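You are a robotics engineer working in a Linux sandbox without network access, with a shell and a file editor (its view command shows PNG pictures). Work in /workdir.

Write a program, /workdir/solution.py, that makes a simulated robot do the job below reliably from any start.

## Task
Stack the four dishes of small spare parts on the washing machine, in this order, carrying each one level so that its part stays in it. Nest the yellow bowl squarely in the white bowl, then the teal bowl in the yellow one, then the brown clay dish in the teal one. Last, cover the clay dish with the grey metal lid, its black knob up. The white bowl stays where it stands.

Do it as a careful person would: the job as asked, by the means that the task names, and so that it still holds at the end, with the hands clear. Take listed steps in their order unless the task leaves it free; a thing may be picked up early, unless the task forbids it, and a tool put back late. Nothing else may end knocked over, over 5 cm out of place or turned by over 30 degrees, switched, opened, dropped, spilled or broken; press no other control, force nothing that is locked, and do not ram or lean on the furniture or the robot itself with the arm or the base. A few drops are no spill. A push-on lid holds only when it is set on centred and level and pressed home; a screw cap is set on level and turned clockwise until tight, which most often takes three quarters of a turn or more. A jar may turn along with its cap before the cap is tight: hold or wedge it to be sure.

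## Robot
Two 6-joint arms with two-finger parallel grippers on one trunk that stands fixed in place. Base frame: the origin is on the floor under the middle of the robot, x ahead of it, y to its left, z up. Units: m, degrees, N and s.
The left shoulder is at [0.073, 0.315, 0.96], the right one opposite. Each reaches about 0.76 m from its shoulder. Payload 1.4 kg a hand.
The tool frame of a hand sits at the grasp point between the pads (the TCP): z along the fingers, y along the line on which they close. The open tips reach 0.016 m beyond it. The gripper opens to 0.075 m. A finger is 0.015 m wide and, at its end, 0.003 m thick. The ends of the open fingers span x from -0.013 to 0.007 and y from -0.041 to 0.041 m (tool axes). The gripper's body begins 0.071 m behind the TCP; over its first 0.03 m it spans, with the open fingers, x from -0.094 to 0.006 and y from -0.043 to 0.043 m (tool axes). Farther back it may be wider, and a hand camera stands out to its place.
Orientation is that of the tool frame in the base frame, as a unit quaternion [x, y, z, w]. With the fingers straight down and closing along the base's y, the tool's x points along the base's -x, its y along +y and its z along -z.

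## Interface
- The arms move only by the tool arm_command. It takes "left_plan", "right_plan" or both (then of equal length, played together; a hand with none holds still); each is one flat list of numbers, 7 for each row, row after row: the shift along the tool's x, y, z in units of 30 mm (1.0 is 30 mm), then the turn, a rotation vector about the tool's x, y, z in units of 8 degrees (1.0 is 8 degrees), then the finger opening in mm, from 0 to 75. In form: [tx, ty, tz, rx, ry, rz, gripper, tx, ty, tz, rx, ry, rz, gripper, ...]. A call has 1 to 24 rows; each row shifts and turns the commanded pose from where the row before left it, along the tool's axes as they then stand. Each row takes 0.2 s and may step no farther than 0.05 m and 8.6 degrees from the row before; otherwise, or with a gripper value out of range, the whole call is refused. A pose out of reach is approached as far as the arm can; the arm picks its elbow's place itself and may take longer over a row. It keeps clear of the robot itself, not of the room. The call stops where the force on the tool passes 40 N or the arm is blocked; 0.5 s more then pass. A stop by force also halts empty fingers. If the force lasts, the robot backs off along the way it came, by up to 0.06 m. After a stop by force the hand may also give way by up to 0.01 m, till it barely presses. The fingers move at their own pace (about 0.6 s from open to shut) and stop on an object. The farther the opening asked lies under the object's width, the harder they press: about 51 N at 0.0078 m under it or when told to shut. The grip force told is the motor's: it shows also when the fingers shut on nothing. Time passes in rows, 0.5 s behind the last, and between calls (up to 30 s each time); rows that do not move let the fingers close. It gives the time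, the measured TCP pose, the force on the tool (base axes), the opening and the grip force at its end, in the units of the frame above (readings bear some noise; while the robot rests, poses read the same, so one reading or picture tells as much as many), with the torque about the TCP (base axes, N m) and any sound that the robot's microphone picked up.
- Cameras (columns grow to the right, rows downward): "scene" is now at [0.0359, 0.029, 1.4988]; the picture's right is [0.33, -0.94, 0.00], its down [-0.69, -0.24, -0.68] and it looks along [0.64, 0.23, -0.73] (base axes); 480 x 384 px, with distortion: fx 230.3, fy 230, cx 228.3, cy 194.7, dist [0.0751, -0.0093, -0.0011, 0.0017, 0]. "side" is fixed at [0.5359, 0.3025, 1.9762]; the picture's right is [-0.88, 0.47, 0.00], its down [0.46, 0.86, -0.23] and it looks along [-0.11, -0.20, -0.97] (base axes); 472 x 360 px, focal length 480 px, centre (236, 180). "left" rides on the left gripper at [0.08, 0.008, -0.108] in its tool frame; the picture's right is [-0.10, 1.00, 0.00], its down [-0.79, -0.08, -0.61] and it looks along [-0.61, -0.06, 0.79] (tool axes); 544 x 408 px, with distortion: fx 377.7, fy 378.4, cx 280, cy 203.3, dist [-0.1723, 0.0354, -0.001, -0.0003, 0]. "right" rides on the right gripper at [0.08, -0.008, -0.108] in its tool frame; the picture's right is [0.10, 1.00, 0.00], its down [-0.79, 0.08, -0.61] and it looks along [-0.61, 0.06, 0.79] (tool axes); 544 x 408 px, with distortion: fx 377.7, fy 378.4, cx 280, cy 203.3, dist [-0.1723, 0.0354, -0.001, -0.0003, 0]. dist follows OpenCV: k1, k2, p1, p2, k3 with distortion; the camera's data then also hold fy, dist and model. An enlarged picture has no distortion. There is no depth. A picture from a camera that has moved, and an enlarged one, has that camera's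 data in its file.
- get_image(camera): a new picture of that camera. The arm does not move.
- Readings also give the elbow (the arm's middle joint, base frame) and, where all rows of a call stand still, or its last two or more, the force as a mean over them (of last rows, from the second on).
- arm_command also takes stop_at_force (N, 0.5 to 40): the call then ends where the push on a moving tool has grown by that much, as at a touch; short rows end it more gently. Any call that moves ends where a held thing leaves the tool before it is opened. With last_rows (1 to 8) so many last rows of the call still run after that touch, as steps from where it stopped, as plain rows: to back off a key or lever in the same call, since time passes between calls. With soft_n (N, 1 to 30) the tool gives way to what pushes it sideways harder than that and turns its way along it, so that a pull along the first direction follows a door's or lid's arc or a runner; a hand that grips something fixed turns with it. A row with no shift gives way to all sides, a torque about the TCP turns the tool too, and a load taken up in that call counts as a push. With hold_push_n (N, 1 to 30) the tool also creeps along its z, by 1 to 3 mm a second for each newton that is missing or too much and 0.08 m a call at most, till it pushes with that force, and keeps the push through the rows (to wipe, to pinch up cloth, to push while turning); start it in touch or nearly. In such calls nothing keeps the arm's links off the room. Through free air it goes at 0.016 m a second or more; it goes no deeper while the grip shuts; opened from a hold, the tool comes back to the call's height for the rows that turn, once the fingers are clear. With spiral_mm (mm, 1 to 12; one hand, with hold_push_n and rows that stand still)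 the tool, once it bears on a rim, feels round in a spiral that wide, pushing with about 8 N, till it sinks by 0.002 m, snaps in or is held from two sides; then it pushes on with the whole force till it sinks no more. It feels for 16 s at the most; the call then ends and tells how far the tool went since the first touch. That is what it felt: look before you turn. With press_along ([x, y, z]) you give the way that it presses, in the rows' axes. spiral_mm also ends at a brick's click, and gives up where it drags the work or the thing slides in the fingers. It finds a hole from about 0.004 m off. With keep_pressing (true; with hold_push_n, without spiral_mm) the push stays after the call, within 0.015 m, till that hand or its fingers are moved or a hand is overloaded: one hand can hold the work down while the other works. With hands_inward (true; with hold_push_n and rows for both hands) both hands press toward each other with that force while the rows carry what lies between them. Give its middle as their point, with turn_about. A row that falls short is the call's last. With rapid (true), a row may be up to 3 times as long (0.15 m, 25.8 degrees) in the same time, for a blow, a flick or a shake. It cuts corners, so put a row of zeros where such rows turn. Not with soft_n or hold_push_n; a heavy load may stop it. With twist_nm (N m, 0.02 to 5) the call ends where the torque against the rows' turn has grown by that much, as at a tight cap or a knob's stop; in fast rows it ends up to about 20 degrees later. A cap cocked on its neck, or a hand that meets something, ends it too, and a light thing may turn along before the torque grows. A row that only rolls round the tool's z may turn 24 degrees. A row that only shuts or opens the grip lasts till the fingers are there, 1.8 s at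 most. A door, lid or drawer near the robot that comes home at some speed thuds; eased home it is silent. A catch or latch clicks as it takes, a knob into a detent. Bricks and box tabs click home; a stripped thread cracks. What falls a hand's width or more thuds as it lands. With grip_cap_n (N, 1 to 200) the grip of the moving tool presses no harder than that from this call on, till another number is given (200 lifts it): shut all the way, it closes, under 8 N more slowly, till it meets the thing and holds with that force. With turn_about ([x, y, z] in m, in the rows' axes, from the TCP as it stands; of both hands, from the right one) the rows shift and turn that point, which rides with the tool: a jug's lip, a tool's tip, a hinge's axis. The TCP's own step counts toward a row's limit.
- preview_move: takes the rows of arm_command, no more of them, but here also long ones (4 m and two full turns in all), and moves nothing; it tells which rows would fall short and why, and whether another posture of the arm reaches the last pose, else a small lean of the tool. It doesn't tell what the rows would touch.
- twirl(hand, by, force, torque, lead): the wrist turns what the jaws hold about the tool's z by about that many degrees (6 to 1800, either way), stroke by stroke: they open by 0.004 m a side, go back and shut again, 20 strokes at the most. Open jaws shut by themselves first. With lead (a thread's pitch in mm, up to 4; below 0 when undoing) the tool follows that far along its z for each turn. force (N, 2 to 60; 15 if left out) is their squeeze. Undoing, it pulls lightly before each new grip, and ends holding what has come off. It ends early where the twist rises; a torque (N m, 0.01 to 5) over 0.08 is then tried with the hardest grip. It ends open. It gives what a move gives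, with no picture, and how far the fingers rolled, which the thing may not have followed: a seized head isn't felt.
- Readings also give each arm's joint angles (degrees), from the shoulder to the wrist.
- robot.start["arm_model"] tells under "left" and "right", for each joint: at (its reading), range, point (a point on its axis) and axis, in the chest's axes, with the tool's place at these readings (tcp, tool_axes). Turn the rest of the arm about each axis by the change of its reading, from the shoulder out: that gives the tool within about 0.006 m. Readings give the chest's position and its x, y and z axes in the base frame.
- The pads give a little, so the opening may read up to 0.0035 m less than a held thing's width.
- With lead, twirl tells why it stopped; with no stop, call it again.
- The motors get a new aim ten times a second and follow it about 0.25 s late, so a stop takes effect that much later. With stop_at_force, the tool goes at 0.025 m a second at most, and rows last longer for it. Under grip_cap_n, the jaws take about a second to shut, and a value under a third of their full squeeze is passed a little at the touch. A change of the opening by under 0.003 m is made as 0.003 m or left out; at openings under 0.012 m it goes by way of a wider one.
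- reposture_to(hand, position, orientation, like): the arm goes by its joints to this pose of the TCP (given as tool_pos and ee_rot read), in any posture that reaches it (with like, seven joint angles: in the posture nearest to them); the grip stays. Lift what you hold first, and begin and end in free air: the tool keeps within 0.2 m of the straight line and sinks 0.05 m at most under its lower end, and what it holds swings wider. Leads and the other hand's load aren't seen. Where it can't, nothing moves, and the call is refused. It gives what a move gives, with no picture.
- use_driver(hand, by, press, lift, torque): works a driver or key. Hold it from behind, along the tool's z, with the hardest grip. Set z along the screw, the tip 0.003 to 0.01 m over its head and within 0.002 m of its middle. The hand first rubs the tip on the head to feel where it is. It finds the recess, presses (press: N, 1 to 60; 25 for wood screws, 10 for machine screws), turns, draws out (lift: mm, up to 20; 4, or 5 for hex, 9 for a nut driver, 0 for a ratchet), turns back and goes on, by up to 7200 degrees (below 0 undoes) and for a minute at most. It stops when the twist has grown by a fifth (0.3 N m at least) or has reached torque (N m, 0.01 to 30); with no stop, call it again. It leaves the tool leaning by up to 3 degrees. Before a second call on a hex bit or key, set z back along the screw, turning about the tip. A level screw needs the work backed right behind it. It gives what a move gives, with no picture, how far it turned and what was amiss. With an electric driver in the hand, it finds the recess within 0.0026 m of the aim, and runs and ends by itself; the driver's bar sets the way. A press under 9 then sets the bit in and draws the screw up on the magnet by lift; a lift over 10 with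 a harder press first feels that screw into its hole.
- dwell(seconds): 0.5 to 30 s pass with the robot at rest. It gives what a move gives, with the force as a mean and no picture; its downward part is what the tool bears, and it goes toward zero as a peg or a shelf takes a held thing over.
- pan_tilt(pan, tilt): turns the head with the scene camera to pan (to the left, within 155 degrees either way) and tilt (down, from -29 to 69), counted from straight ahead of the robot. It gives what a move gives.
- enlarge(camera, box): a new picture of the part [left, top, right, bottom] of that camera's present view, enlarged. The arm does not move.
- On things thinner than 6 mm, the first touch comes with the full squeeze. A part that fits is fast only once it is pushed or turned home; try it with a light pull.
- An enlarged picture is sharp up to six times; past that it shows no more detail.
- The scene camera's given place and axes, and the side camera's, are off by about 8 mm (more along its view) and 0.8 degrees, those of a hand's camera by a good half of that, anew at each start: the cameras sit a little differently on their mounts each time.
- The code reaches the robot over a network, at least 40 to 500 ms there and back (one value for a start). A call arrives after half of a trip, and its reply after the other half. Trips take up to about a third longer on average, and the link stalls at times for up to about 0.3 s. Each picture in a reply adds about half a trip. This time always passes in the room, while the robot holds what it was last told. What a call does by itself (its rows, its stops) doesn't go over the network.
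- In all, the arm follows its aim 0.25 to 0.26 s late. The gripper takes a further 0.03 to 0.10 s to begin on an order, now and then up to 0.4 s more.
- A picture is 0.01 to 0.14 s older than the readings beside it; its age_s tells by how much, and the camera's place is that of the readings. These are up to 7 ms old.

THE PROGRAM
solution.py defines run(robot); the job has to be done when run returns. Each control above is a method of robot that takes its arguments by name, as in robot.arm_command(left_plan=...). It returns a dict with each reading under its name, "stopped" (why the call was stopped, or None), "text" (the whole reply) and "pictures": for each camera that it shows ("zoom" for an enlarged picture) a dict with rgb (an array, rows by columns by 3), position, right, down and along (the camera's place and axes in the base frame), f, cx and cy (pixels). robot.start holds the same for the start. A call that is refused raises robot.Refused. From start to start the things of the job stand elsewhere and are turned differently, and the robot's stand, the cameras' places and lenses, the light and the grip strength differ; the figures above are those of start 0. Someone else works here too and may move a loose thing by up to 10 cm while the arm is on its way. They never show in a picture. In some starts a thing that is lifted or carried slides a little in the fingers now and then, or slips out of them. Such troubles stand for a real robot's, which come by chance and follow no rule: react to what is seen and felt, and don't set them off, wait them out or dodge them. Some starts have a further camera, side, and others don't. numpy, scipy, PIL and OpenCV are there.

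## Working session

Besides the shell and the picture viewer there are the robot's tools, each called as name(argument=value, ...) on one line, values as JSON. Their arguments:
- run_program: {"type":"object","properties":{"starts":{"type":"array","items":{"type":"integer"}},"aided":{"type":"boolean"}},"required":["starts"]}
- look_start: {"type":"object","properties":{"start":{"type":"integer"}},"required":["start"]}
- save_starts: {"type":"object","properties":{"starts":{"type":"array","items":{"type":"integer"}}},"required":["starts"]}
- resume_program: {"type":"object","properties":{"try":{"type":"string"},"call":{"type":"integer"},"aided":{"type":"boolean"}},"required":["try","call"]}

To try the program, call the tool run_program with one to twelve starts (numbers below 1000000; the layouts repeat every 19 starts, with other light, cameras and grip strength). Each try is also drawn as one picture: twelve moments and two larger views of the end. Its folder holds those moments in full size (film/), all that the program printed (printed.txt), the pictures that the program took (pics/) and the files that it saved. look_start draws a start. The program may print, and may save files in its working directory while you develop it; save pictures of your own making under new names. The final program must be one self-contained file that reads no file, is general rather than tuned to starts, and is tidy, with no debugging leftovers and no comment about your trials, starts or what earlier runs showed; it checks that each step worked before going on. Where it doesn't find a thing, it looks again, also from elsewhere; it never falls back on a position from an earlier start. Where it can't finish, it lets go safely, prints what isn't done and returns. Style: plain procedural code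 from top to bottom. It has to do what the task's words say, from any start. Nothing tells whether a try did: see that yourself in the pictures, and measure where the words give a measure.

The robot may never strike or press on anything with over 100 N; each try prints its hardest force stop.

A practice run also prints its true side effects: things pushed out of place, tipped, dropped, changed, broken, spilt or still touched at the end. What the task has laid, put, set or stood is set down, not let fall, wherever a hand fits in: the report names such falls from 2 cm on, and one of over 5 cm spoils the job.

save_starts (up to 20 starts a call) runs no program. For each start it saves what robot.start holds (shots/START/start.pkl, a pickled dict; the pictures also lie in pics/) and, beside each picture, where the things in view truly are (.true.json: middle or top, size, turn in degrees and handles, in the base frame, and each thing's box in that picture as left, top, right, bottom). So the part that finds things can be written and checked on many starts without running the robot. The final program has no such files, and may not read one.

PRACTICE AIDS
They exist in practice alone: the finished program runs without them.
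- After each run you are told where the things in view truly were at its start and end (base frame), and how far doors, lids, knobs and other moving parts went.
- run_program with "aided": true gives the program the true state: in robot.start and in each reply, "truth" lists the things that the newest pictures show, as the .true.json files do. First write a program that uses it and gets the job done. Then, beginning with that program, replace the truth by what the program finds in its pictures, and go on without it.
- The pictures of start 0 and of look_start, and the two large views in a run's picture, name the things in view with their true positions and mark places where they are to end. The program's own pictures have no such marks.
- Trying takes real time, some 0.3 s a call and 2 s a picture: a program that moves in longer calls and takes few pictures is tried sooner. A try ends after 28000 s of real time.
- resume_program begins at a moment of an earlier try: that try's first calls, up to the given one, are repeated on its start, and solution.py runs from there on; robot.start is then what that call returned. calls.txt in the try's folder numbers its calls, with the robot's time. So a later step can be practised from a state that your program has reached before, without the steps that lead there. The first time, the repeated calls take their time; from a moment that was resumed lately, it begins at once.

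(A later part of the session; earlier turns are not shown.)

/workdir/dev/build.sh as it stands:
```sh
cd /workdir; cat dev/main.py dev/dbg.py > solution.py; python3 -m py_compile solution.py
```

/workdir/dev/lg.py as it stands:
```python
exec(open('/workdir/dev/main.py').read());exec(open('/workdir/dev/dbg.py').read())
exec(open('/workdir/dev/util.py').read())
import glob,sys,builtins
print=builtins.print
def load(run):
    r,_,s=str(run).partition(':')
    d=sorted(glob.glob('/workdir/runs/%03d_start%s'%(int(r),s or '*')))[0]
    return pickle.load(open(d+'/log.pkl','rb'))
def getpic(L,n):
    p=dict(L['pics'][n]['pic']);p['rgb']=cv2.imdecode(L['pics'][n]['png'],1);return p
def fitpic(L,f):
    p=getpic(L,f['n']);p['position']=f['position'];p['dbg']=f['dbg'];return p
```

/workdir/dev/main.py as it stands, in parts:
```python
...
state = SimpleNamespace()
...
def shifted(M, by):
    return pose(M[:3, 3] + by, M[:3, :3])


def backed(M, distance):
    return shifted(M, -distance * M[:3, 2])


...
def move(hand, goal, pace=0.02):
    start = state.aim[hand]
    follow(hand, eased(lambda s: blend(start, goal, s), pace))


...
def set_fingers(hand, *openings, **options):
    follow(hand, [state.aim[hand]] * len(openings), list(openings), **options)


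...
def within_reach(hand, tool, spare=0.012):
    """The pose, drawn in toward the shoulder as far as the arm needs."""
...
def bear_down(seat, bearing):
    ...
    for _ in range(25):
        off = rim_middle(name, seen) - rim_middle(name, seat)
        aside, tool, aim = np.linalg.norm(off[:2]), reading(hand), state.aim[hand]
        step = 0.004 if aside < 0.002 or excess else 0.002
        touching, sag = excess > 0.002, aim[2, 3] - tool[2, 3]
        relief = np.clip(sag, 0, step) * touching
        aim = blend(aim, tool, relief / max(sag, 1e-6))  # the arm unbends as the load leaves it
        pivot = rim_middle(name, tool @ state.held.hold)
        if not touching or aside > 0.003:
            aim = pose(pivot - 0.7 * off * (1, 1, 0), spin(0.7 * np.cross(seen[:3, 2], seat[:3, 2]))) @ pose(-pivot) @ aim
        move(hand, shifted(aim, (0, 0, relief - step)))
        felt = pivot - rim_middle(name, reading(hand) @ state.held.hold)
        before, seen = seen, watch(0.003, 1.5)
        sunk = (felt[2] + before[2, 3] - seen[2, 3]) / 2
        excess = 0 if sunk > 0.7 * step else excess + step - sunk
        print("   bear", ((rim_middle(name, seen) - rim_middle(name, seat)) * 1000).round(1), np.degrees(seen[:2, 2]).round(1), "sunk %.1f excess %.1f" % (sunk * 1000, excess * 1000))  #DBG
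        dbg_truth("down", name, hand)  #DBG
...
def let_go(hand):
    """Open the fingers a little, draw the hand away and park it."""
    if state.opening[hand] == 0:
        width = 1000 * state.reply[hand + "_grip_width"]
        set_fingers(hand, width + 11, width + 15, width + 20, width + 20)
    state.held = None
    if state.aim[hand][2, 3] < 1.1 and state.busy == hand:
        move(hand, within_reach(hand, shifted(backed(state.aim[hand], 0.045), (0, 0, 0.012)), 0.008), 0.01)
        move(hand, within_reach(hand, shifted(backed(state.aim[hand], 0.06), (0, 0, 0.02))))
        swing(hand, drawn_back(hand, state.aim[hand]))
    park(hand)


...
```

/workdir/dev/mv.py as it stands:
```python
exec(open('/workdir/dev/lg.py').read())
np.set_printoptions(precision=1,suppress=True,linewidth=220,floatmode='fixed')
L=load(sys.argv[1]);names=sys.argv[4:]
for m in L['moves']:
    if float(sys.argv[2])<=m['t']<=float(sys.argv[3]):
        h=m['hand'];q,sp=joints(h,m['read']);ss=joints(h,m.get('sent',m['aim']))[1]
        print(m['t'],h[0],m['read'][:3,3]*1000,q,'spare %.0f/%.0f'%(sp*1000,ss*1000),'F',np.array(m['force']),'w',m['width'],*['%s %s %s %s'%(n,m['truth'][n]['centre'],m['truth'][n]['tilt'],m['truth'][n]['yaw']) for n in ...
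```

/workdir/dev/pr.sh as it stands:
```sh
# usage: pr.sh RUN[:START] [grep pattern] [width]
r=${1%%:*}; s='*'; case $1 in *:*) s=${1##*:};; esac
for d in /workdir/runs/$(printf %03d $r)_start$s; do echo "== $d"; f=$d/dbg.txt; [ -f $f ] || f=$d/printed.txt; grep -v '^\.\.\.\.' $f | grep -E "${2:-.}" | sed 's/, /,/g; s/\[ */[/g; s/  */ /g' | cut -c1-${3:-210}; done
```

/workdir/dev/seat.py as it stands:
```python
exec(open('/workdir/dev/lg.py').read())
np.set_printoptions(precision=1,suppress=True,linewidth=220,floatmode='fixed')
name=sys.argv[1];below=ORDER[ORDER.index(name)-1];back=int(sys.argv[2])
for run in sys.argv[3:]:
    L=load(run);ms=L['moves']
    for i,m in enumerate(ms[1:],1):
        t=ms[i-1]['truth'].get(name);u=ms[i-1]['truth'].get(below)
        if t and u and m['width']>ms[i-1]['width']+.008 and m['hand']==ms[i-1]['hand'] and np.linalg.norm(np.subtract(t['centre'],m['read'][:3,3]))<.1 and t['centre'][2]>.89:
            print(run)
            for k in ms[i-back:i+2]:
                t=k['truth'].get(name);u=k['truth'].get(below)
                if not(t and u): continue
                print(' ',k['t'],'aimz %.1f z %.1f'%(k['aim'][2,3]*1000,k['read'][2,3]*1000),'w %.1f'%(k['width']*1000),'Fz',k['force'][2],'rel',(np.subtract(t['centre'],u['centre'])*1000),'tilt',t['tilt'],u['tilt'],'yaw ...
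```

View /workdir/runs/018_start8/film.png

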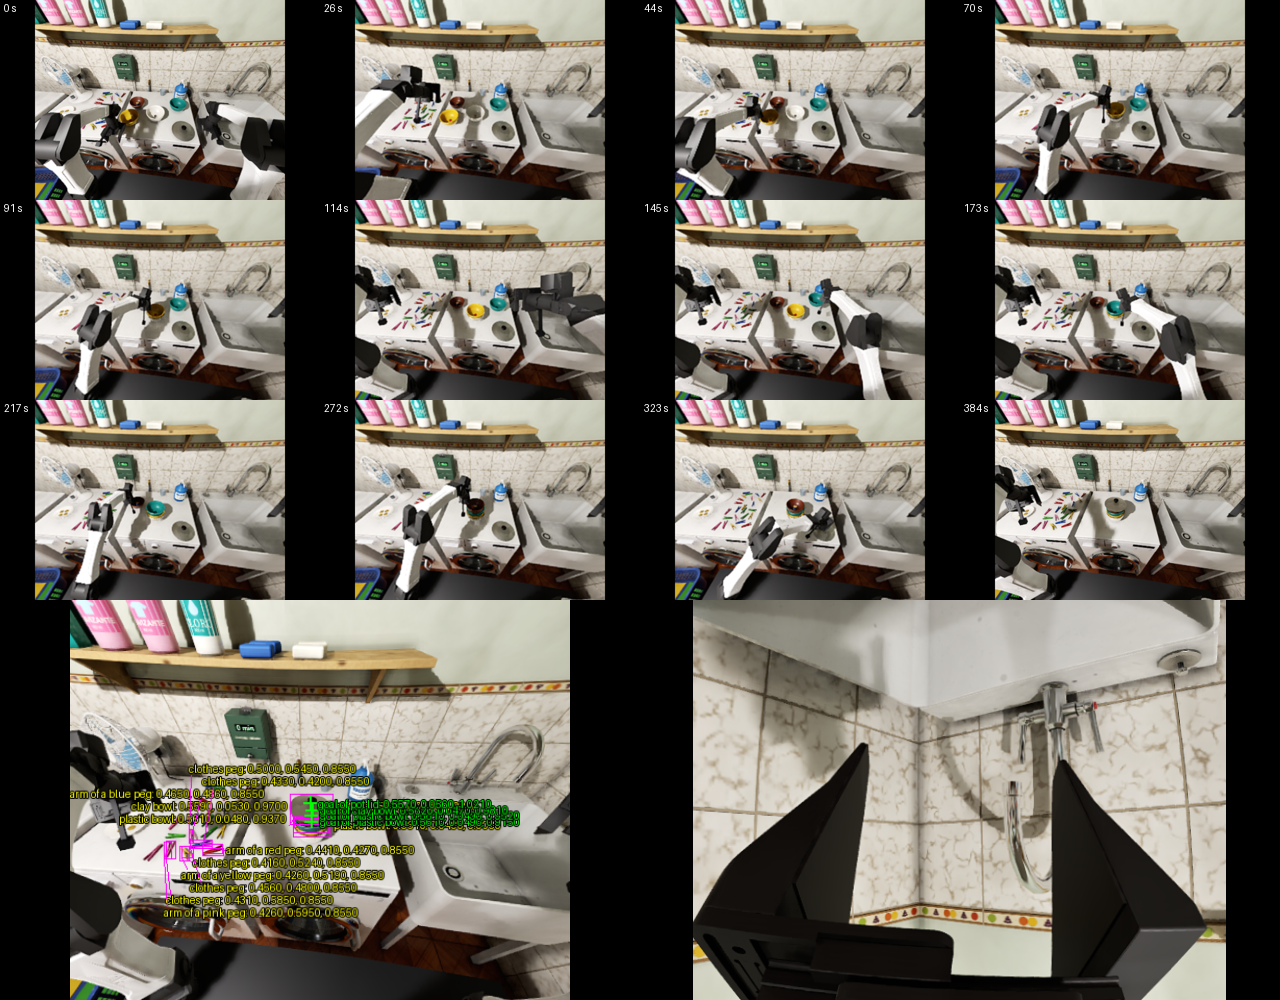

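```bash
cd /workdir && python3 dev/seat.py clay 14 18:8 | cut -c1-200; python3 dev/seat.py yellow 8 18:2 18:7 | cut -c1-200
```

```text
18:8
  249.9 aimz 1064.1 z 1040.3 w 4.3 Fz -6.2 rel [-3.0 -1.0 60.0] tilt 1 1 yaw 8.0 tcp-dish [-3.0 53.0 43.0]
  251.7 aimz 1062.2 z 1041.3 w 4.3 Fz -2.6 rel [-1.0 -2.0 61.0] tilt 1 1 yaw 8.0 tcp-dish [-3.0 55.0 43.0]
  253.5 aimz 1058.2 z 1037.6 w 4.3 Fz -0.7 rel [-2.0 -2.0 57.0] tilt 0 1 yaw 8.0 tcp-dish [-2.0 55.0 44.0]
  255.3 aimz 1054.1 z 1028.6 w 4.4 Fz -0.5 rel [ 0.0 -2.0 45.0] tilt 2 1 yaw 8.0 tcp-dish [-3.0 55.0 47.0]
  257.1 aimz 1051.4 z 1029.6 w 4.3 Fz -8.4 rel [ 1.0  1.0 46.0] tilt 2 1 yaw 9.0 tcp-dish [-2.0 55.0 47.0]
  258.9 aimz 1047.4 z 1028.1 w 4.3 Fz -0.2 rel [ 0.0  2.0 44.0] tilt 1 1 yaw 9.0 tcp-dish [-2.0 55.0 47.0]
  260.7 aimz 1043.4 z 1023.0 w 4.3 Fz -2.4 rel [-2.0  3.0 39.0] tilt 1 1 yaw 9.0 tcp-dish [-2.0 55.0 47.0]
  262.6 aimz 1040.9 z 1021.3 w 4.3 Fz -1.5 rel [-1.0  3.0 38.0] tilt 1 2 yaw 9.0 tcp-dish [-2.0 55.0 46.0]
  264.4 aimz 1036.7 z 1019.8 w 4.3 Fz 3.8 rel [ 0.0  3.0 37.0] tilt 1 1 yaw 9.0 tcp-dish [-3.0 54.0 46.0]
  266.2 aimz 1032.7 z 1019.0 w 4.3 Fz -1.9 rel [ 0.0  3.0 37.0] tilt 1 2 yaw 9.0 tcp-dish [-3.0 55.0 45.0]
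  268.0 aimz 1028.7 z 1019.0 w 4.3 Fz 2.7 rel [ 0.0  3.0 36.0] tilt 1 2 yaw 9.0 tcp-dish [-3.0 55.0 46.0]
  269.9 aimz 1024.7 z 1018.6 w 4.3 Fz 1.7 rel [ 0.0  3.0 36.0] tilt 1 2 yaw 9.0 tcp-dish [-3.0 56.0 46.0]
  271.8 aimz 1020.7 z 1018.4 w 4.3 Fz 3.9 rel [ 0.0  3.0 36.0] tilt 1 2 yaw 9.0 tcp-dish [-3.0 56.0 45.0]
  273.6 aimz 1019.4 z 1018.0 w 4.3 Fz -2.4 rel [ 0.0  3.0 36.0] tilt 1 2 yaw 9.0 tcp-dish [-3.0 56.0 45.0]
  275.2 aimz 1019.4 z 1016.4 w 24.4 Fz -2.7 rel [-1.0  4.0 33.0] tilt 5 2 yaw 9.0 tcp-dish [-2.0 56.0 46.0]
  277.9 aimz 1064.1 z 1063.1 w 24.4 Fz -0.2 rel [-1.0  4.0 33.0] tilt 5 2 yaw 9.0 tcp-dish [-32.0  59.0  93.0]
18:2
  73.1 aimz 942.6 z 939.0 w 2.4 Fz 1.2 rel [ 1.0  0.0 33.0] tilt 1 0 yaw 27.0 tcp-dish [-16.0  66.0  23.0]
  75.2 aimz 938.6 z 936.0 w 2.4 Fz 0.6 rel [-2.0  1.0 29.0] tilt 1 0 yaw 28.0 tcp-dish [-15.0  66.0  24.0]
  77.2 aimz 936.7 z 934.9 w 2.4 Fz 2.8 rel [-1.0  1.0 28.0] tilt 1 0 yaw 28.0 tcp-dish [-16.0  66.0  24.0]
  79.1 aimz 932.7 z 928.8 w 2.4 Fz 0.9 rel [ 0.0  1.0 22.0] tilt 1 0 yaw 28.0 tcp-dish [-15.0  64.0  24.0]
  81.1 aimz 928.7 z 926.1 w 2.4 Fz 2.4 rel [ 1.0  0.0 19.0] tilt 1 0 yaw 27.0 tcp-dish [-16.0  64.0  24.0]
  83.1 aimz 924.7 z 924.3 w 2.4 Fz 0.5 rel [ 1.0  0.0 18.0] tilt 1 0 yaw 27.0 tcp-dish [-15.0  65.0  23.0]
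  85.1 aimz 920.7 z 924.5 w 2.4 Fz 3.4 rel [ 1.0  0.0 18.0] tilt 2 0 yaw 27.0 tcp-dish [-15.0  65.0  23.0]
  87.1 aimz 925.5 z 925.1 w 2.4 Fz -0.7 rel [ 1.0  0.0 18.0] tilt 2 0 yaw 27.0 tcp-dish [-15.0  65.0  24.0]
  89.0 aimz 925.5 z 926.3 w 22.4 Fz -1.9 rel [ 1.0  0.0 17.0] tilt 3 0 yaw 28.0 tcp-dish [-14.0  56.0  26.0]
  91.7 aimz 970.8 z 968.9 w 22.4 Fz 0.9 rel [ 0.0  0.0 13.0] tilt 0 0 yaw 31.0 tcp-dish [-41.0  54.0  73.0]
18:2
  162.9 aimz 968.4 z 961.1 w 5.9 Fz 1.4 rel [ 0.0  0.0 13.0] tilt 0 0 yaw 31.0 tcp-dish [ 13.0 -65.0  65.0]
  164.9 aimz 964.4 z 956.1 w 5.9 Fz -1.8 rel [ 0.0  0.0 13.0] tilt 0 0 yaw 31.0 tcp-dish [ 11.0 -66.0  60.0]
  166.9 aimz 961.9 z 954.4 w 5.9 Fz 0.5 rel [ 0.0  0.0 13.0] tilt 0 0 yaw 31.0 tcp-dish [ 13.0 -65.0  58.0]
  168.9 aimz 957.8 z 950.2 w 5.9 Fz 0.1 rel [ 0.0  0.0 13.0] tilt 0 0 yaw 31.0 tcp-dish [ 13.0 -66.0  54.0]
  170.9 aimz 953.6 z 947.2 w 5.9 Fz 1.5 rel [ 1.0  0.0 13.0] tilt 0 0 yaw 32.0 tcp-dish [ 14.0 -66.0  51.0]
  172.9 aimz 950.1 z 946.9 w 5.7 Fz 2.3 rel [ 1.0  0.0 13.0] tilt 0 0 yaw 32.0 tcp-dish [ 13.0 -66.0  51.0]
  174.9 aimz 946.1 z 946.0 w 5.7 Fz 1.6 rel [ 1.0  0.0 13.0] tilt 0 0 yaw 32.0 tcp-dish [ 13.0 -66.0  50.0]
  176.9 aimz 947.0 z 946.0 w 5.7 Fz -1.5 rel [ 1.0  0.0 13.0] tilt 0 0 yaw 32.0 tcp-dish [ 13.0 -67.0  50.0]
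  179.6 aimz 947.0 z 946.4 w 25.9 Fz -0.1 rel [ 1.0  0.0 13.0] tilt 0 0 yaw 32.0 tcp-dish [ 12.0 -66.0  50.0]
  182.3 aimz 983.7 z 979.3 w 25.9 Fz -0.1 rel [ 1.0  0.0 13.0] tilt 0 0 yaw 32.0 tcp-dish [-22.0 -74.0  83.0]
18:2
  265.8 aimz 999.5 z 978.9 w 4.3 Fz -1.5 rel [ 1.0  0.0 13.0] tilt 0 0 yaw 32.0 tcp-dish [-7.0 63.0 83.0]
  267.9 aimz 995.4 z 974.5 w 4.3 Fz -1.5 rel [ 1.0  0.0 13.0] tilt 0 0 yaw 32.0 tcp-dish [-7.0 63.0 79.0]
  270.0 aimz 991.3 z 973.6 w 4.3 Fz -1.4 rel [ 1.0  0.0 13.0] tilt 1 0 yaw 32.0 tcp-dish [-4.0 62.0 78.0]
  272.0 aimz 987.3 z 972.7 w 4.3 Fz 0.3 rel [ 1.0  0.0 13.0] tilt 1 0 yaw 32.0 tcp-dish [-4.0 62.0 77.0]
  274.0 aimz 983.3 z 972.3 w 4.3 Fz 3.5 rel [ 1.0  0.0 13.0] tilt 1 0 yaw 32.0 tcp-dish [-4.0 62.0 76.0]
  276.1 aimz 980.1 z 972.9 w 4.3 Fz -0.9 rel [ 1.0  1.0 13.0] tilt 0 0 yaw 32.0 tcp-dish [-5.0 62.0 77.0]
  278.3 aimz 976.1 z 972.8 w 4.3 Fz 2.1 rel [ 1.0  1.0 13.0] tilt 0 0 yaw 32.0 tcp-dish [-5.0 62.0 77.0]
  280.4 aimz 973.8 z 972.4 w 4.3 Fz 3.0 rel [ 1.0  1.0 13.0] tilt 0 0 yaw 32.0 tcp-dish [-5.0 62.0 76.0]
  282.3 aimz 973.8 z 970.2 w 24.3 Fz 1.0 rel [ 1.0  0.0 13.0] tilt 0 0 yaw 32.0 tcp-dish [-6.0 63.0 74.0]
  285.1 aimz 1017.4 z 1016.0 w 24.3 Fz 1.4 rel [ 1.0  0.0 13.0] tilt 0 0 yaw 32.0 tcp-dish [-38.0  63.0 120.0]
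18:7
  67.3 aimz 949.3 z 944.7 w 2.4 Fz 1.3 rel [-1.0 -1.0 25.0] tilt 0 0 yaw 27.0 tcp-dish [-12.0  60.0  37.0]
  68.9 aimz 945.3 z 942.4 w 2.4 Fz 2.4 rel [ 0.0 -1.0 24.0] tilt 0 0 yaw 27.0 tcp-dish [-12.0  60.0  35.0]
  70.4 aimz 941.3 z 938.7 w 2.4 Fz 1.8 rel [ 0.0  0.0 19.0] tilt 0 0 yaw 27.0 tcp-dish [-13.0  59.0  37.0]
  72.0 aimz 937.3 z 935.7 w 2.4 Fz 0.0 rel [ 0.0  0.0 17.0] tilt 0 0 yaw 27.0 tcp-dish [-13.0  60.0  36.0]
  73.7 aimz 933.0 z 934.2 w 2.4 Fz 0.3 rel [ 0.0  0.0 16.0] tilt 0 0 yaw 27.0 tcp-dish [-12.0  60.0  35.0]
  75.2 aimz 929.0 z 933.8 w 2.4 Fz 4.8 rel [ 0.0  0.0 16.0] tilt 1 0 yaw 28.0 tcp-dish [-12.0  60.0  35.0]
  76.9 aimz 925.0 z 933.6 w 2.4 Fz 5.9 rel [ 0.0  0.0 16.0] tilt 1 0 yaw 27.0 tcp-dish [-11.0  60.0  35.0]
  78.4 aimz 934.6 z 934.8 w 2.4 Fz -2.9 rel [ 0.0  0.0 16.0] tilt 0 0 yaw 27.0 tcp-dish [-12.0  61.0  36.0]
  80.1 aimz 934.6 z 936.8 w 22.4 Fz -0.4 rel [ 0.0  0.0 15.0] tilt 0 0 yaw 28.0 tcp-dish [-10.0  52.0  39.0]
  82.6 aimz 978.9 z 974.5 w 22.4 Fz -0.6 rel [ 0.0  0.0 14.0] tilt 0 0 yaw 28.0 tcp-dish [-42.0  51.0  78.0]
18:7
  146.9 aimz 949.4 z 945.4 w 6.3 Fz 0.5 rel [ 0.0  0.0 14.0] tilt 0 0 yaw 28.0 tcp-dish [ 23.0 -69.0  48.0]
  148.5 aimz 947.1 z 944.0 w 6.3 Fz 0.2 rel [ 0.0  0.0 14.0] tilt 0 0 yaw 28.0 tcp-dish [ 25.0 -69.0  47.0]
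  150.1 aimz 942.9 z 941.7 w 6.3 Fz 1.7 rel [ 0.0  0.0 14.0] tilt 0 0 yaw 28.0 tcp-dish [ 26.0 -68.0  45.0]
  151.7 aimz 938.9 z 935.2 w 6.3 Fz -1.4 rel [ 0.0  0.0 13.0] tilt 0 0 yaw 29.0 tcp-dish [ 23.0 -71.0  39.0]
  153.4 aimz 936.7 z 932.7 w 6.3 Fz -1.6 rel [ 0.0  0.0 13.0] tilt 0 0 yaw 30.0 tcp-dish [ 24.0 -70.0  37.0]
  155.1 aimz 932.4 z 931.2 w 6.3 Fz 1.3 rel [ 0.0  0.0 13.0] tilt 1 0 yaw 31.0 tcp-dish [ 25.0 -69.0  35.0]
  156.7 aimz 928.4 z 931.4 w 6.3 Fz 2.5 rel [ 0.0  0.0 13.0] tilt 0 0 yaw 31.0 tcp-dish [ 25.0 -68.0  35.0]
  158.3 aimz 932.4 z 931.2 w 6.3 Fz -0.5 rel [ 0.0  0.0 13.0] tilt 0 0 yaw 31.0 tcp-dish [ 25.0 -68.0  35.0]
  160.0 aimz 932.4 z 931.4 w 26.2 Fz -1.1 rel [ 0.0  0.0 13.0] tilt 0 0 yaw 31.0 tcp-dish [ 25.0 -68.0  35.0]
  162.6 aimz 970.1 z 967.6 w 26.2 Fz 0.7 rel [ 0.0  0.0 13.0] tilt 0 0 yaw 31.0 tcp-dish [-10.0 -75.0  72.0]
18:7
  234.4 aimz 1002.7 z 980.1 w 4.9 Fz -0.5 rel [ 0.0  0.0 13.0] tilt 0 0 yaw 31.0 tcp-dish [-0.0 58.0 84.0]
  236.0 aimz 998.6 z 979.5 w 4.9 Fz -0.7 rel [ 1.0  0.0 13.0] tilt 1 0 yaw 31.0 tcp-dish [-0.0 57.0 84.0]
  237.6 aimz 994.6 z 978.9 w 4.9 Fz 1.7 rel [ 1.0  0.0 13.0] tilt 1 0 yaw 31.0 tcp-dish [ 0.0 56.0 83.0]
  239.3 aimz 990.6 z 978.5 w 4.9 Fz 1.5 rel [ 1.0  0.0 13.0] tilt 1 0 yaw 31.0 tcp-dish [ 0.0 56.0 83.0]
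  240.9 aimz 986.6 z 977.7 w 4.6 Fz 0.3 rel [ 1.0  0.0 13.0] tilt 1 0 yaw 31.0 tcp-dish [ 0.0 56.0 82.0]
  242.6 aimz 982.6 z 977.6 w 4.6 Fz 1.4 rel [ 1.0  0.0 13.0] tilt 1 0 yaw 31.0 tcp-dish [ 0.0 56.0 82.0]
  244.3 aimz 978.6 z 977.6 w 4.6 Fz 4.1 rel [ 1.0  0.0 13.0] tilt 1 0 yaw 31.0 tcp-dish [ 0.0 55.0 82.0]
  246.0 aimz 978.6 z 977.5 w 4.6 Fz 1.5 rel [ 1.0  0.0 13.0] tilt 1 0 yaw 31.0 tcp-dish [ 0.0 55.0 82.0]
  247.7 aimz 978.6 z 976.9 w 24.5 Fz -0.3 rel [ 0.0  1.0 13.0] tilt 1 0 yaw 31.0 tcp-dish [ 0.0 51.0 81.0]
  250.2 aimz 1020.9 z 1017.1 w 24.8 Fz 0.1 rel [ 0.0  0.0 13.0] tilt 0 0 yaw 32.0 tcp-dish [-32.0  55.0 121.0]
```

```bash
cd /workdir && sh dev/pr.sh 18:8 'bear|down|seated|clear|stands' 190 | awk '/clay/{p=1} p' | tail -60 | head -36; cat dev/seat.py
```

```text
 down t 251.7 w 0.0043 54.2 F [-1.9,1.2,-2.6] lag [-8. 5. -21.] | teal [0.561,0.049,0.937] 1 101.0 | clay [0.56,0.047,0.998] 1 73.0 | part [-1. 0.] 1
 bear [-1.5 -1.3 25.6] [0.2 -0.1] sunk 3.8 excess 0.0
 down t 253.5 w 0.0043 53.5 F [1.5,-0.9,-0.7] lag [-7. 4. -21.] | teal [0.561,0.049,0.937] 1 101.0 | clay [0.559,0.047,0.994] 0 73.0 | part [-1. 0.] 0
 bear [-1.6 -2. 11.5] [-1.9 -0.7] sunk 11.6 excess 0.0
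 down t 255.3 w 0.0044 54.1 F [8.0,-4.2,-0.5] lag [-6. 4. -26.] | teal [0.561,0.049,0.937] 1 101.0 | clay [0.561,0.047,0.982] 2 73.0 | part [0. 0.] 2
 bear [0.4 1. 14.7] [-1. -0.2] sunk -2.4 excess 4.4
 down t 257.1 w 0.0043 54.1 F [-12.0,3.7,-8.4] lag [-6. 5. -22.] | teal [0.561,0.049,0.937] 1 101.0 | clay [0.562,0.05,0.983] 2 74.0 | part [0. -1.] 2
 bear [-0.6 2. 13.1] [-0.7 -0.3] sunk 1.7 excess 6.7
 down t 258.9 w 0.0043 53.6 F [-0.2,0.4,-0.2] lag [-6. 5. -19.] | teal [0.561,0.049,0.937] 1 101.0 | clay [0.561,0.051,0.981] 1 74.0 | part [0. 0.] 1
 bear [-2.4 3. 7.6] [-0. -0.7] sunk 5.5 excess 0.0
 down t 260.7 w 0.0043 54.5 F [-3.6,0.8,-2.4] lag [-7. 5. -20.] | teal [0.561,0.049,0.937] 1 101.0 | clay [0.559,0.052,0.976] 1 74.0 | part [-1. 0.] 1
 bear [-1.6 1.8 6.9] [0.2 -0.3] sunk 0.9 excess 1.1
 down t 262.6 w 0.0043 54.0 F [0.4,-0.2,-1.5] lag [-7. 6. -20.] | teal [0.561,0.048,0.937] 2 101.0 | clay [0.56,0.051,0.975] 1 74.0 | part [-1. -1.] 1
 bear [-1.3 1.7 6. ] [0.1 -0.3] sunk 1.2 excess 3.9
 down t 264.4 w 0.0043 53.9 F [2.6,-1.2,3.8] lag [-8. 6. -17.] | teal [0.561,0.048,0.937] 1 101.0 | clay [0.561,0.051,0.974] 1 74.0 | part [-1. -1.] 1
 bear [-1.1 1.8 5.7] [0. -0.2] sunk 0.5 excess 7.3
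 down t 266.2 w 0.0043 53.4 F [-6.5,3.8,-1.9] lag [-6. 5. -14.] | teal [0.561,0.048,0.937] 2 101.0 | clay [0.561,0.051,0.974] 1 74.0 | part [-1. -1.] 1
 bear [-1. 1.8 5.6] [0. -0.1] sunk 0.1 excess 11.3
 down t 268.0 w 0.0043 54.2 F [1.3,-1.9,2.7] lag [-4. 4. -10.] | teal [0.561,0.048,0.937] 2 101.0 | clay [0.561,0.051,0.973] 1 74.0 | part [-1. -1.] 1
 bear [-0.9 1.9 5.5] [0. -0.1] sunk 0.3 excess 15.0
 down t 269.9 w 0.0043 53.5 F [0.5,-1.0,1.7] lag [-2. 3. -6.] | teal [0.561,0.048,0.937] 2 101.0 | clay [0.561,0.051,0.973] 1 74.0 | part [-1. -1.] 1
 bear [-1.1 2. 5.6] [0. -0.] sunk 0.0 excess 18.9
 down t 271.8 w 0.0043 53.8 F [2.2,-0.9,3.9] lag [-1. 1. -2.] | teal [0.561,0.048,0.937] 2 101.0 | clay [0.561,0.051,0.973] 1 74.0 | part [-1. -1.] 1
 seated t 273.6 w 0.0043 54.3 F [-6.7,0.9,-2.4] lag [0. 1. -1.] | teal [0.561,0.048,0.937] 2 101.0 | clay [0.561,0.051,0.973] 1 74.0 | part [-1. -1.] 1
 clear t 289.5 w 0.0749 0.0 F [-2.2,-0.7,-2.3] lag [2. -1. -2.] | teal [0.561,0.048,0.937] 2 101.0 | clay [0.56,0.052,0.97] 5 74.0
 stands? clay [-1.4 1.3 2.9] [2.1 -4.2]
 bear [-0.9 1.7 22.8] [1.8 -4.3] sunk 2.8 excess 0.0
 down t 350.9 w 0.033 31.5 F [-11.3,5.4,-8.0] lag [-1. 1. -6.] | clay [0.56,0.052,0.97] 5 74.0 | lid [0.561,0.05,1.044] 5 -26.0
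 bear [0.5 1. 18.4] [2. -4.4] sunk 4.5 excess 0.0
 down t 352.7 w 0.033 31.8 F [-0.2,0.8,0.5] lag [-0. 1. -7.] | clay [0.56,0.052,0.97] 5 74.0 | lid [0.562,0.049,1.039] 5 -26.0
 bear [-0.8 1.4 8.3] [2.9 -4.8] sunk 10.0 excess 0.0
 down t 354.4 w 0.033 31.4 F [5.9,-3.2,3.1] lag [-0. 1. -13.] | clay [0.56,0.052,0.97] 5 74.0 | lid [0.561,0.05,1.029] 6 -26.0
 bear [0.7 -0.2 5.9] [2.4 -4.2] sunk 1.9 excess 2.1
 down t 356.3 w 0.033 31.1 F [11.3,-6.5,5.7] lag [0. 0. -10.] | clay [0.56,0.052,0.97] 5 74.0 | lid [0.563,0.048,1.027] 5 -26.0
 bear [0.6 -0.2 7.9] [2.3 -4.2] sunk -1.0 excess 7.1
 down t 358.0 w 0.033 32.0 F [-7.0,3.3,-4.7] lag [0. 1. -6.] | clay [0.56,0.052,0.97] 5 74.0 | lid [0.562,0.048,1.028] 5 -26.0
exec(open('/workdir/dev/lg.py').read())
np.set_printoptions(precision=1,suppress=True,linewidth=220,floatmode='fixed')
name=sys.argv[1];below=ORDER[ORDER.index(name)-1];back=int(sys.argv[2])
for run in sys.argv[3:]:
    L=load(run);ms=L['moves']
    for i,m in enumerate(ms[1:],1):
        t=ms[i-1]['truth'].get(name);u=ms[i-1]['truth'].get(below)
        if t and u and m['width']>ms[i-1]['width']+.008 and m['hand']==ms[i-1]['hand'] and np.linalg.norm(np.subtract(t['centre'],m['read'][:3,3]))<.1 and t['centre'][2]>.89:
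            print(run)
            for k in ms[i-back:i+2]:
                t=k['truth'].get(name);u=k['truth'].get(below)
                if not(t and u): continue
                print(' ',k['t'],'aimz %.1f z %.1f'%(k['aim'][2,3]*1000,k['read'][2,3]*1000),'w %.1f'%(k['width']*1000),'Fz',k['force'][2],'rel',(np.subtract(t['centre'],u['centre'])*1000),'tilt',t['tilt'],u['tilt'],'yaw',(t['yaw']-u['yaw'])%36,'tcp-dish',((k['read'][:3,3]-t['centre'])*1000).round())
```

```bash
cd /workdir && python3 dev/pp.py 3 420 18:17 34 35 36 f36 >/dev/null; python3 dev/mv.py 18:17 96 111 teal | cut -c1-220; python3 dev/grips.py teal 18:17 18:9 18:2 18:7 18:1 18:8 | cut -c1-220; cat dev/pp.py | head -30
```

```text
96.1 r [646.4 -67.6 932.6] [ 11.4  50.6  67.2   3.2  50.4 -34.5] spare 55/54 F [-6.6 -1.0 -1.6] w 0.0749 teal [0.73, -0.061, 0.883] 0 90.0
97.1 r [646.4 -68.2 932.8] [ 11.3  50.6  67.3   3.1  50.5 -34.5] spare 55/54 F [-1.2  0.5 -0.9] w 0.045 teal [0.73, -0.061, 0.883] 0 90.0
99.3 r [663.5 -26.1 930.3] [ 15.6  59.4  49.5  13.4  45.8 -34.6] spare 25/22 F [-9.0 -2.0 -0.2] w 0.045 teal [0.73, -0.061, 0.883] 0 90.0
100.3 r [664.4 -25.3 921.8] [ 15.7  60.9  47.8  14.6  45.3 -34.3] spare 23/21 F [-8.0 -1.7  0.1] w 0.045 teal [0.73, -0.061, 0.883] 0 90.0
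102.3 r [664.9 -25.2 922.3] [ 15.7  61.3  46.8  15.5  45.4 -34.2] spare 21/21 F [-5.3 -1.0  0.5] w 0.022 teal [0.73, -0.061, 0.883] 0 90.0
104.8 r [664.8 -25.0 922.1] [ 15.7  61.5  46.4  15.9  45.4 -34.2] spare 21/21 F [-1.0 -1.6  0.4] w 0.0061 teal [0.731, -0.053, 0.885] 3 98.0
105.8 r [664.7 -25.1 922.0] [ 15.7  61.4  46.5  15.8  45.4 -34.2] spare 21/21 F [-1.1 -0.8  1.4] w 0.0058 teal [0.731, -0.053, 0.885] 3 98.0
107.2 r [663.2 -25.5 931.8] [ 15.7  61.3  44.2  18.9  45.4 -34.2] spare 18/17 F [ 2.0  0.6 -0.7] w 0.0058 teal [0.729, -0.053, 0.892] 2 98.0
109.3 r [665.5 -25.7 939.8] [ 15.5  61.4  42.6  19.6  46.0 -34.8] spare 16/15 F [-1.6 -0.4 -1.1] w 0.0 teal [0.735, -0.046, 0.885] 4 107.0
111.0 r [665.6 -25.8 939.9] [ 15.5  61.5  42.5  19.7  46.0 -34.8] spare 16/16 F [-0.9  0.0 -0.7] w 0.0202 teal [0.737, -0.046, 0.883] 0 107.0
18:17 r 104.8 w 6.1 tcp-dish [-65.1  35.8  39.3] tilt 67 moved [1.0 8.0 2.0] 3 8.0
18:17 r 161.2 w 7.6 tcp-dish [ 12.1 -61.9  47.5] tilt 69 moved [14.0  1.0  2.0] 1 -11.0
18:9 r 109.7 w 7.6 tcp-dish [ -2.7 -56.3  47.8] tilt 69 moved [12.0 -2.0  1.0] 1 -15.0
18:2 r 137.2 w 6.2 tcp-dish [  8.8 -71.2  25.7] tilt 55 moved [ 8.0 -2.0  1.0] 1 -11.0
18:7 r 121.0 w 6.3 tcp-dish [-17.1 -68.3   8.7] tilt 56 moved [ 2.0 -4.0  2.0] 3 -5.0
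18:1 r 123.2 w 6.0 tcp-dish [ -7.7 -65.4  29.3] tilt 47 moved [ 6.0 -2.0  1.0] 2 -6.0
18:8 r 136.5 w 2.6 tcp-dish [-26.9 -65.5  23.2] tilt 46 moved [ 5.0 -8.0  1.0] 1 -11.0
exec(open('/workdir/dev/lg.py').read())
cols=int(sys.argv[1]);w=int(sys.argv[2]);ims=[]
for a in sys.argv[3:]:
    if ':' in a: L=load(a)
    elif a[0]=='f':
        fs=[f for f in L['fits'] if f['n']==int(a[1:])]
        f=max(fs,key=lambda f:f['match']+.08*(f is fs[0]));ims.append(overlay(fitpic(L,f),w,'%d %s %.2f'%(f['n'],f['name'],f['match'])))
    else:
        im=getpic(L,int(a))['rgb'][...,::-1];k=w/im.shape[1];im=cv2.resize(im,None,fx=k,fy=k,interpolation=cv2.INTER_AREA).copy();cv2.putText(im,a,(3,14),0,.5,(255,0,255),1);ims.append(im)
grid(ims,cols)
```

View /workdir/pics/m.png

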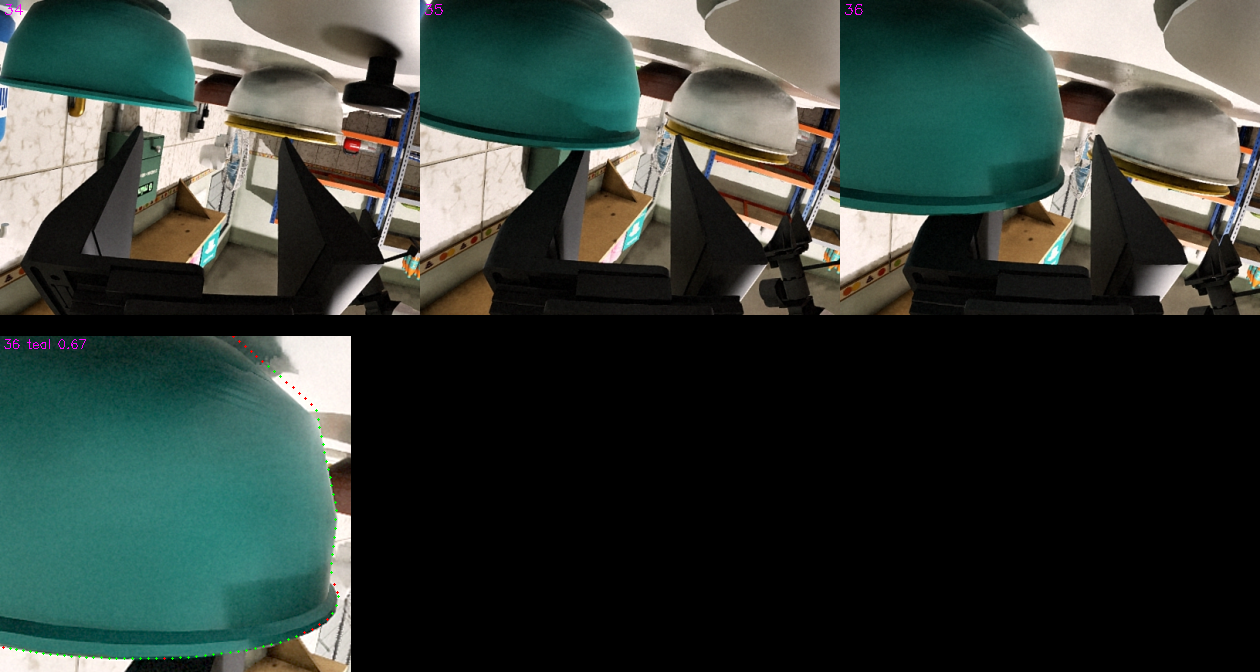

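```bash
cd /workdir && cat dev/slides.py; python3 dev/slides.py 18:1 18:17 18:2 18:7 18:9 18:8 | cut -c1-200
```

```text
exec(open('/workdir/dev/lg.py').read())
np.set_printoptions(precision=0,suppress=True,linewidth=220,floatmode='fixed')
for run in sys.argv[1:]:
    L=load(run);p=None;out=[]
    for m in L['moves']:
        cur=None
        if m['width']<.036 and (m['width']<.0125 or .03<m['width']<.0345):
            c=[(np.linalg.norm(np.subtract(t['centre'],m['read'][:3,3])),n) for n,t in m['truth'].items() if n in ORDER[1:] and (n=='lid')==(m['width']>.02)]
            if c and min(c)[0]<.1:
                n=min(c)[1];t=m['truth'][n];cur=(n,apply(np.linalg.inv(m['read']),t['centre'])*1000,m['width']*1000,t)
        if cur and (not p or p[0]!=cur[0]): t0=m['t']
        if cur and p and p[0]==cur[0] and (abs(cur[1]-p[1]).max()>4.2 or abs(cur[2]-p[2])>.35) and m['t']-t0>1.5:
            out.append('%s+%.0f z%.0f d%s w%.1f>%.1f'%(n[0],m['t']-t0,t['centre'][2]*1000-850,cur[1]-p[1],p[2],cur[2]))
        p=cur
    print(run,' | '.join(out))
18:1 y+15 z115 d[4. 1. 7.] w2.5>2.5 | t+17 z154 d[-1. -1. -0.] w5.7>5.3 | l+8 z110 d[-1. -5.  1.] w32.8>32.8
18:17 t+4 z35 d[12.  2. 13.] w5.8>0.0 | t+18 z144 d[ 1. -0.  2.] w6.8>5.8 | c+17 z170 d[3. 2. 1.] w7.9>5.8 | c+41 z117 d[-0. -0. -0.] w5.8>5.4 | l+7 z118 d[-1. -5.  0.] w32.8>32.8
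18:2 
18:7 t+10 z140 d[ 1.  6. -0.] w6.3>6.3 | t+19 z141 d[-1.  5.  1.] w6.3>6.3
18:9 t+26 z84 d[ 1.  0. -0.] w7.6>7.2 | c+3 z29 d[1. 2. 2.] w5.0>4.3 | l+7 z119 d[-2. -4.  0.] w31.7>31.7
18:8 c+11 z170 d[ 6. -1.  3.] w4.3>4.3 | c+20 z183 d[-5.  4. -2.] w4.3>4.3
```

```bash
cd /workdir && cp dev/main.py dev/main_v18.py && python3 - <<'E'
s=open('dev/main.py').read()
s=s.replace("""        set_fingers(hand, width + 11, width + 15, width + 20, width + 20)
    state.held = None
""","""        set_fingers(hand, width + 11, width + 11, width + 11)
        state.held = None
        move(hand, within_reach(hand, shifted(backed(state.aim[hand], 0.004), (0, 0, 0.006)), 0.008))
        set_fingers(hand, width + 20)
""")
s=s.replace("if not touching or aside > 0.003:","if not touching or aside > 0.0015:")
s=s.replace("shifted(backed(state.aim[hand], 0.045), (0, 0, 0.012))","shifted(backed(state.aim[hand], 0.04), (0, 0, 0.008))")
open('dev/main.py','w').write(s)
E
sh dev/build.sh; grep -n "def let_go" -A16 dev/main.py
```

```text
793:def let_go(hand):
794-    """Open the fingers a little, draw the hand away and park it."""
795-    if state.opening[hand] == 0:
796-        width = 1000 * state.reply[hand + "_grip_width"]
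797-        set_fingers(hand, width + 11, width + 11, width + 11)
798-        state.held = None
799-        move(hand, within_reach(hand, shifted(backed(state.aim[hand], 0.004), (0, 0, 0.006)), 0.008))
800-        set_fingers(hand, width + 20)
801-    if state.aim[hand][2, 3] < 1.1 and state.busy == hand:
802-        move(hand, within_reach(hand, shifted(backed(state.aim[hand], 0.04), (0, 0, 0.008)), 0.008), 0.01)
803-        move(hand, within_reach(hand, shifted(backed(state.aim[hand], 0.06), (0, 0, 0.02))))
804-        swing(hand, drawn_back(hand, state.aim[hand]))
805-    park(hand)
806-
807-
808-def put_on(name, below):
809-    """One go at setting a thing on the stack; the hands are clear afterwards."""
```

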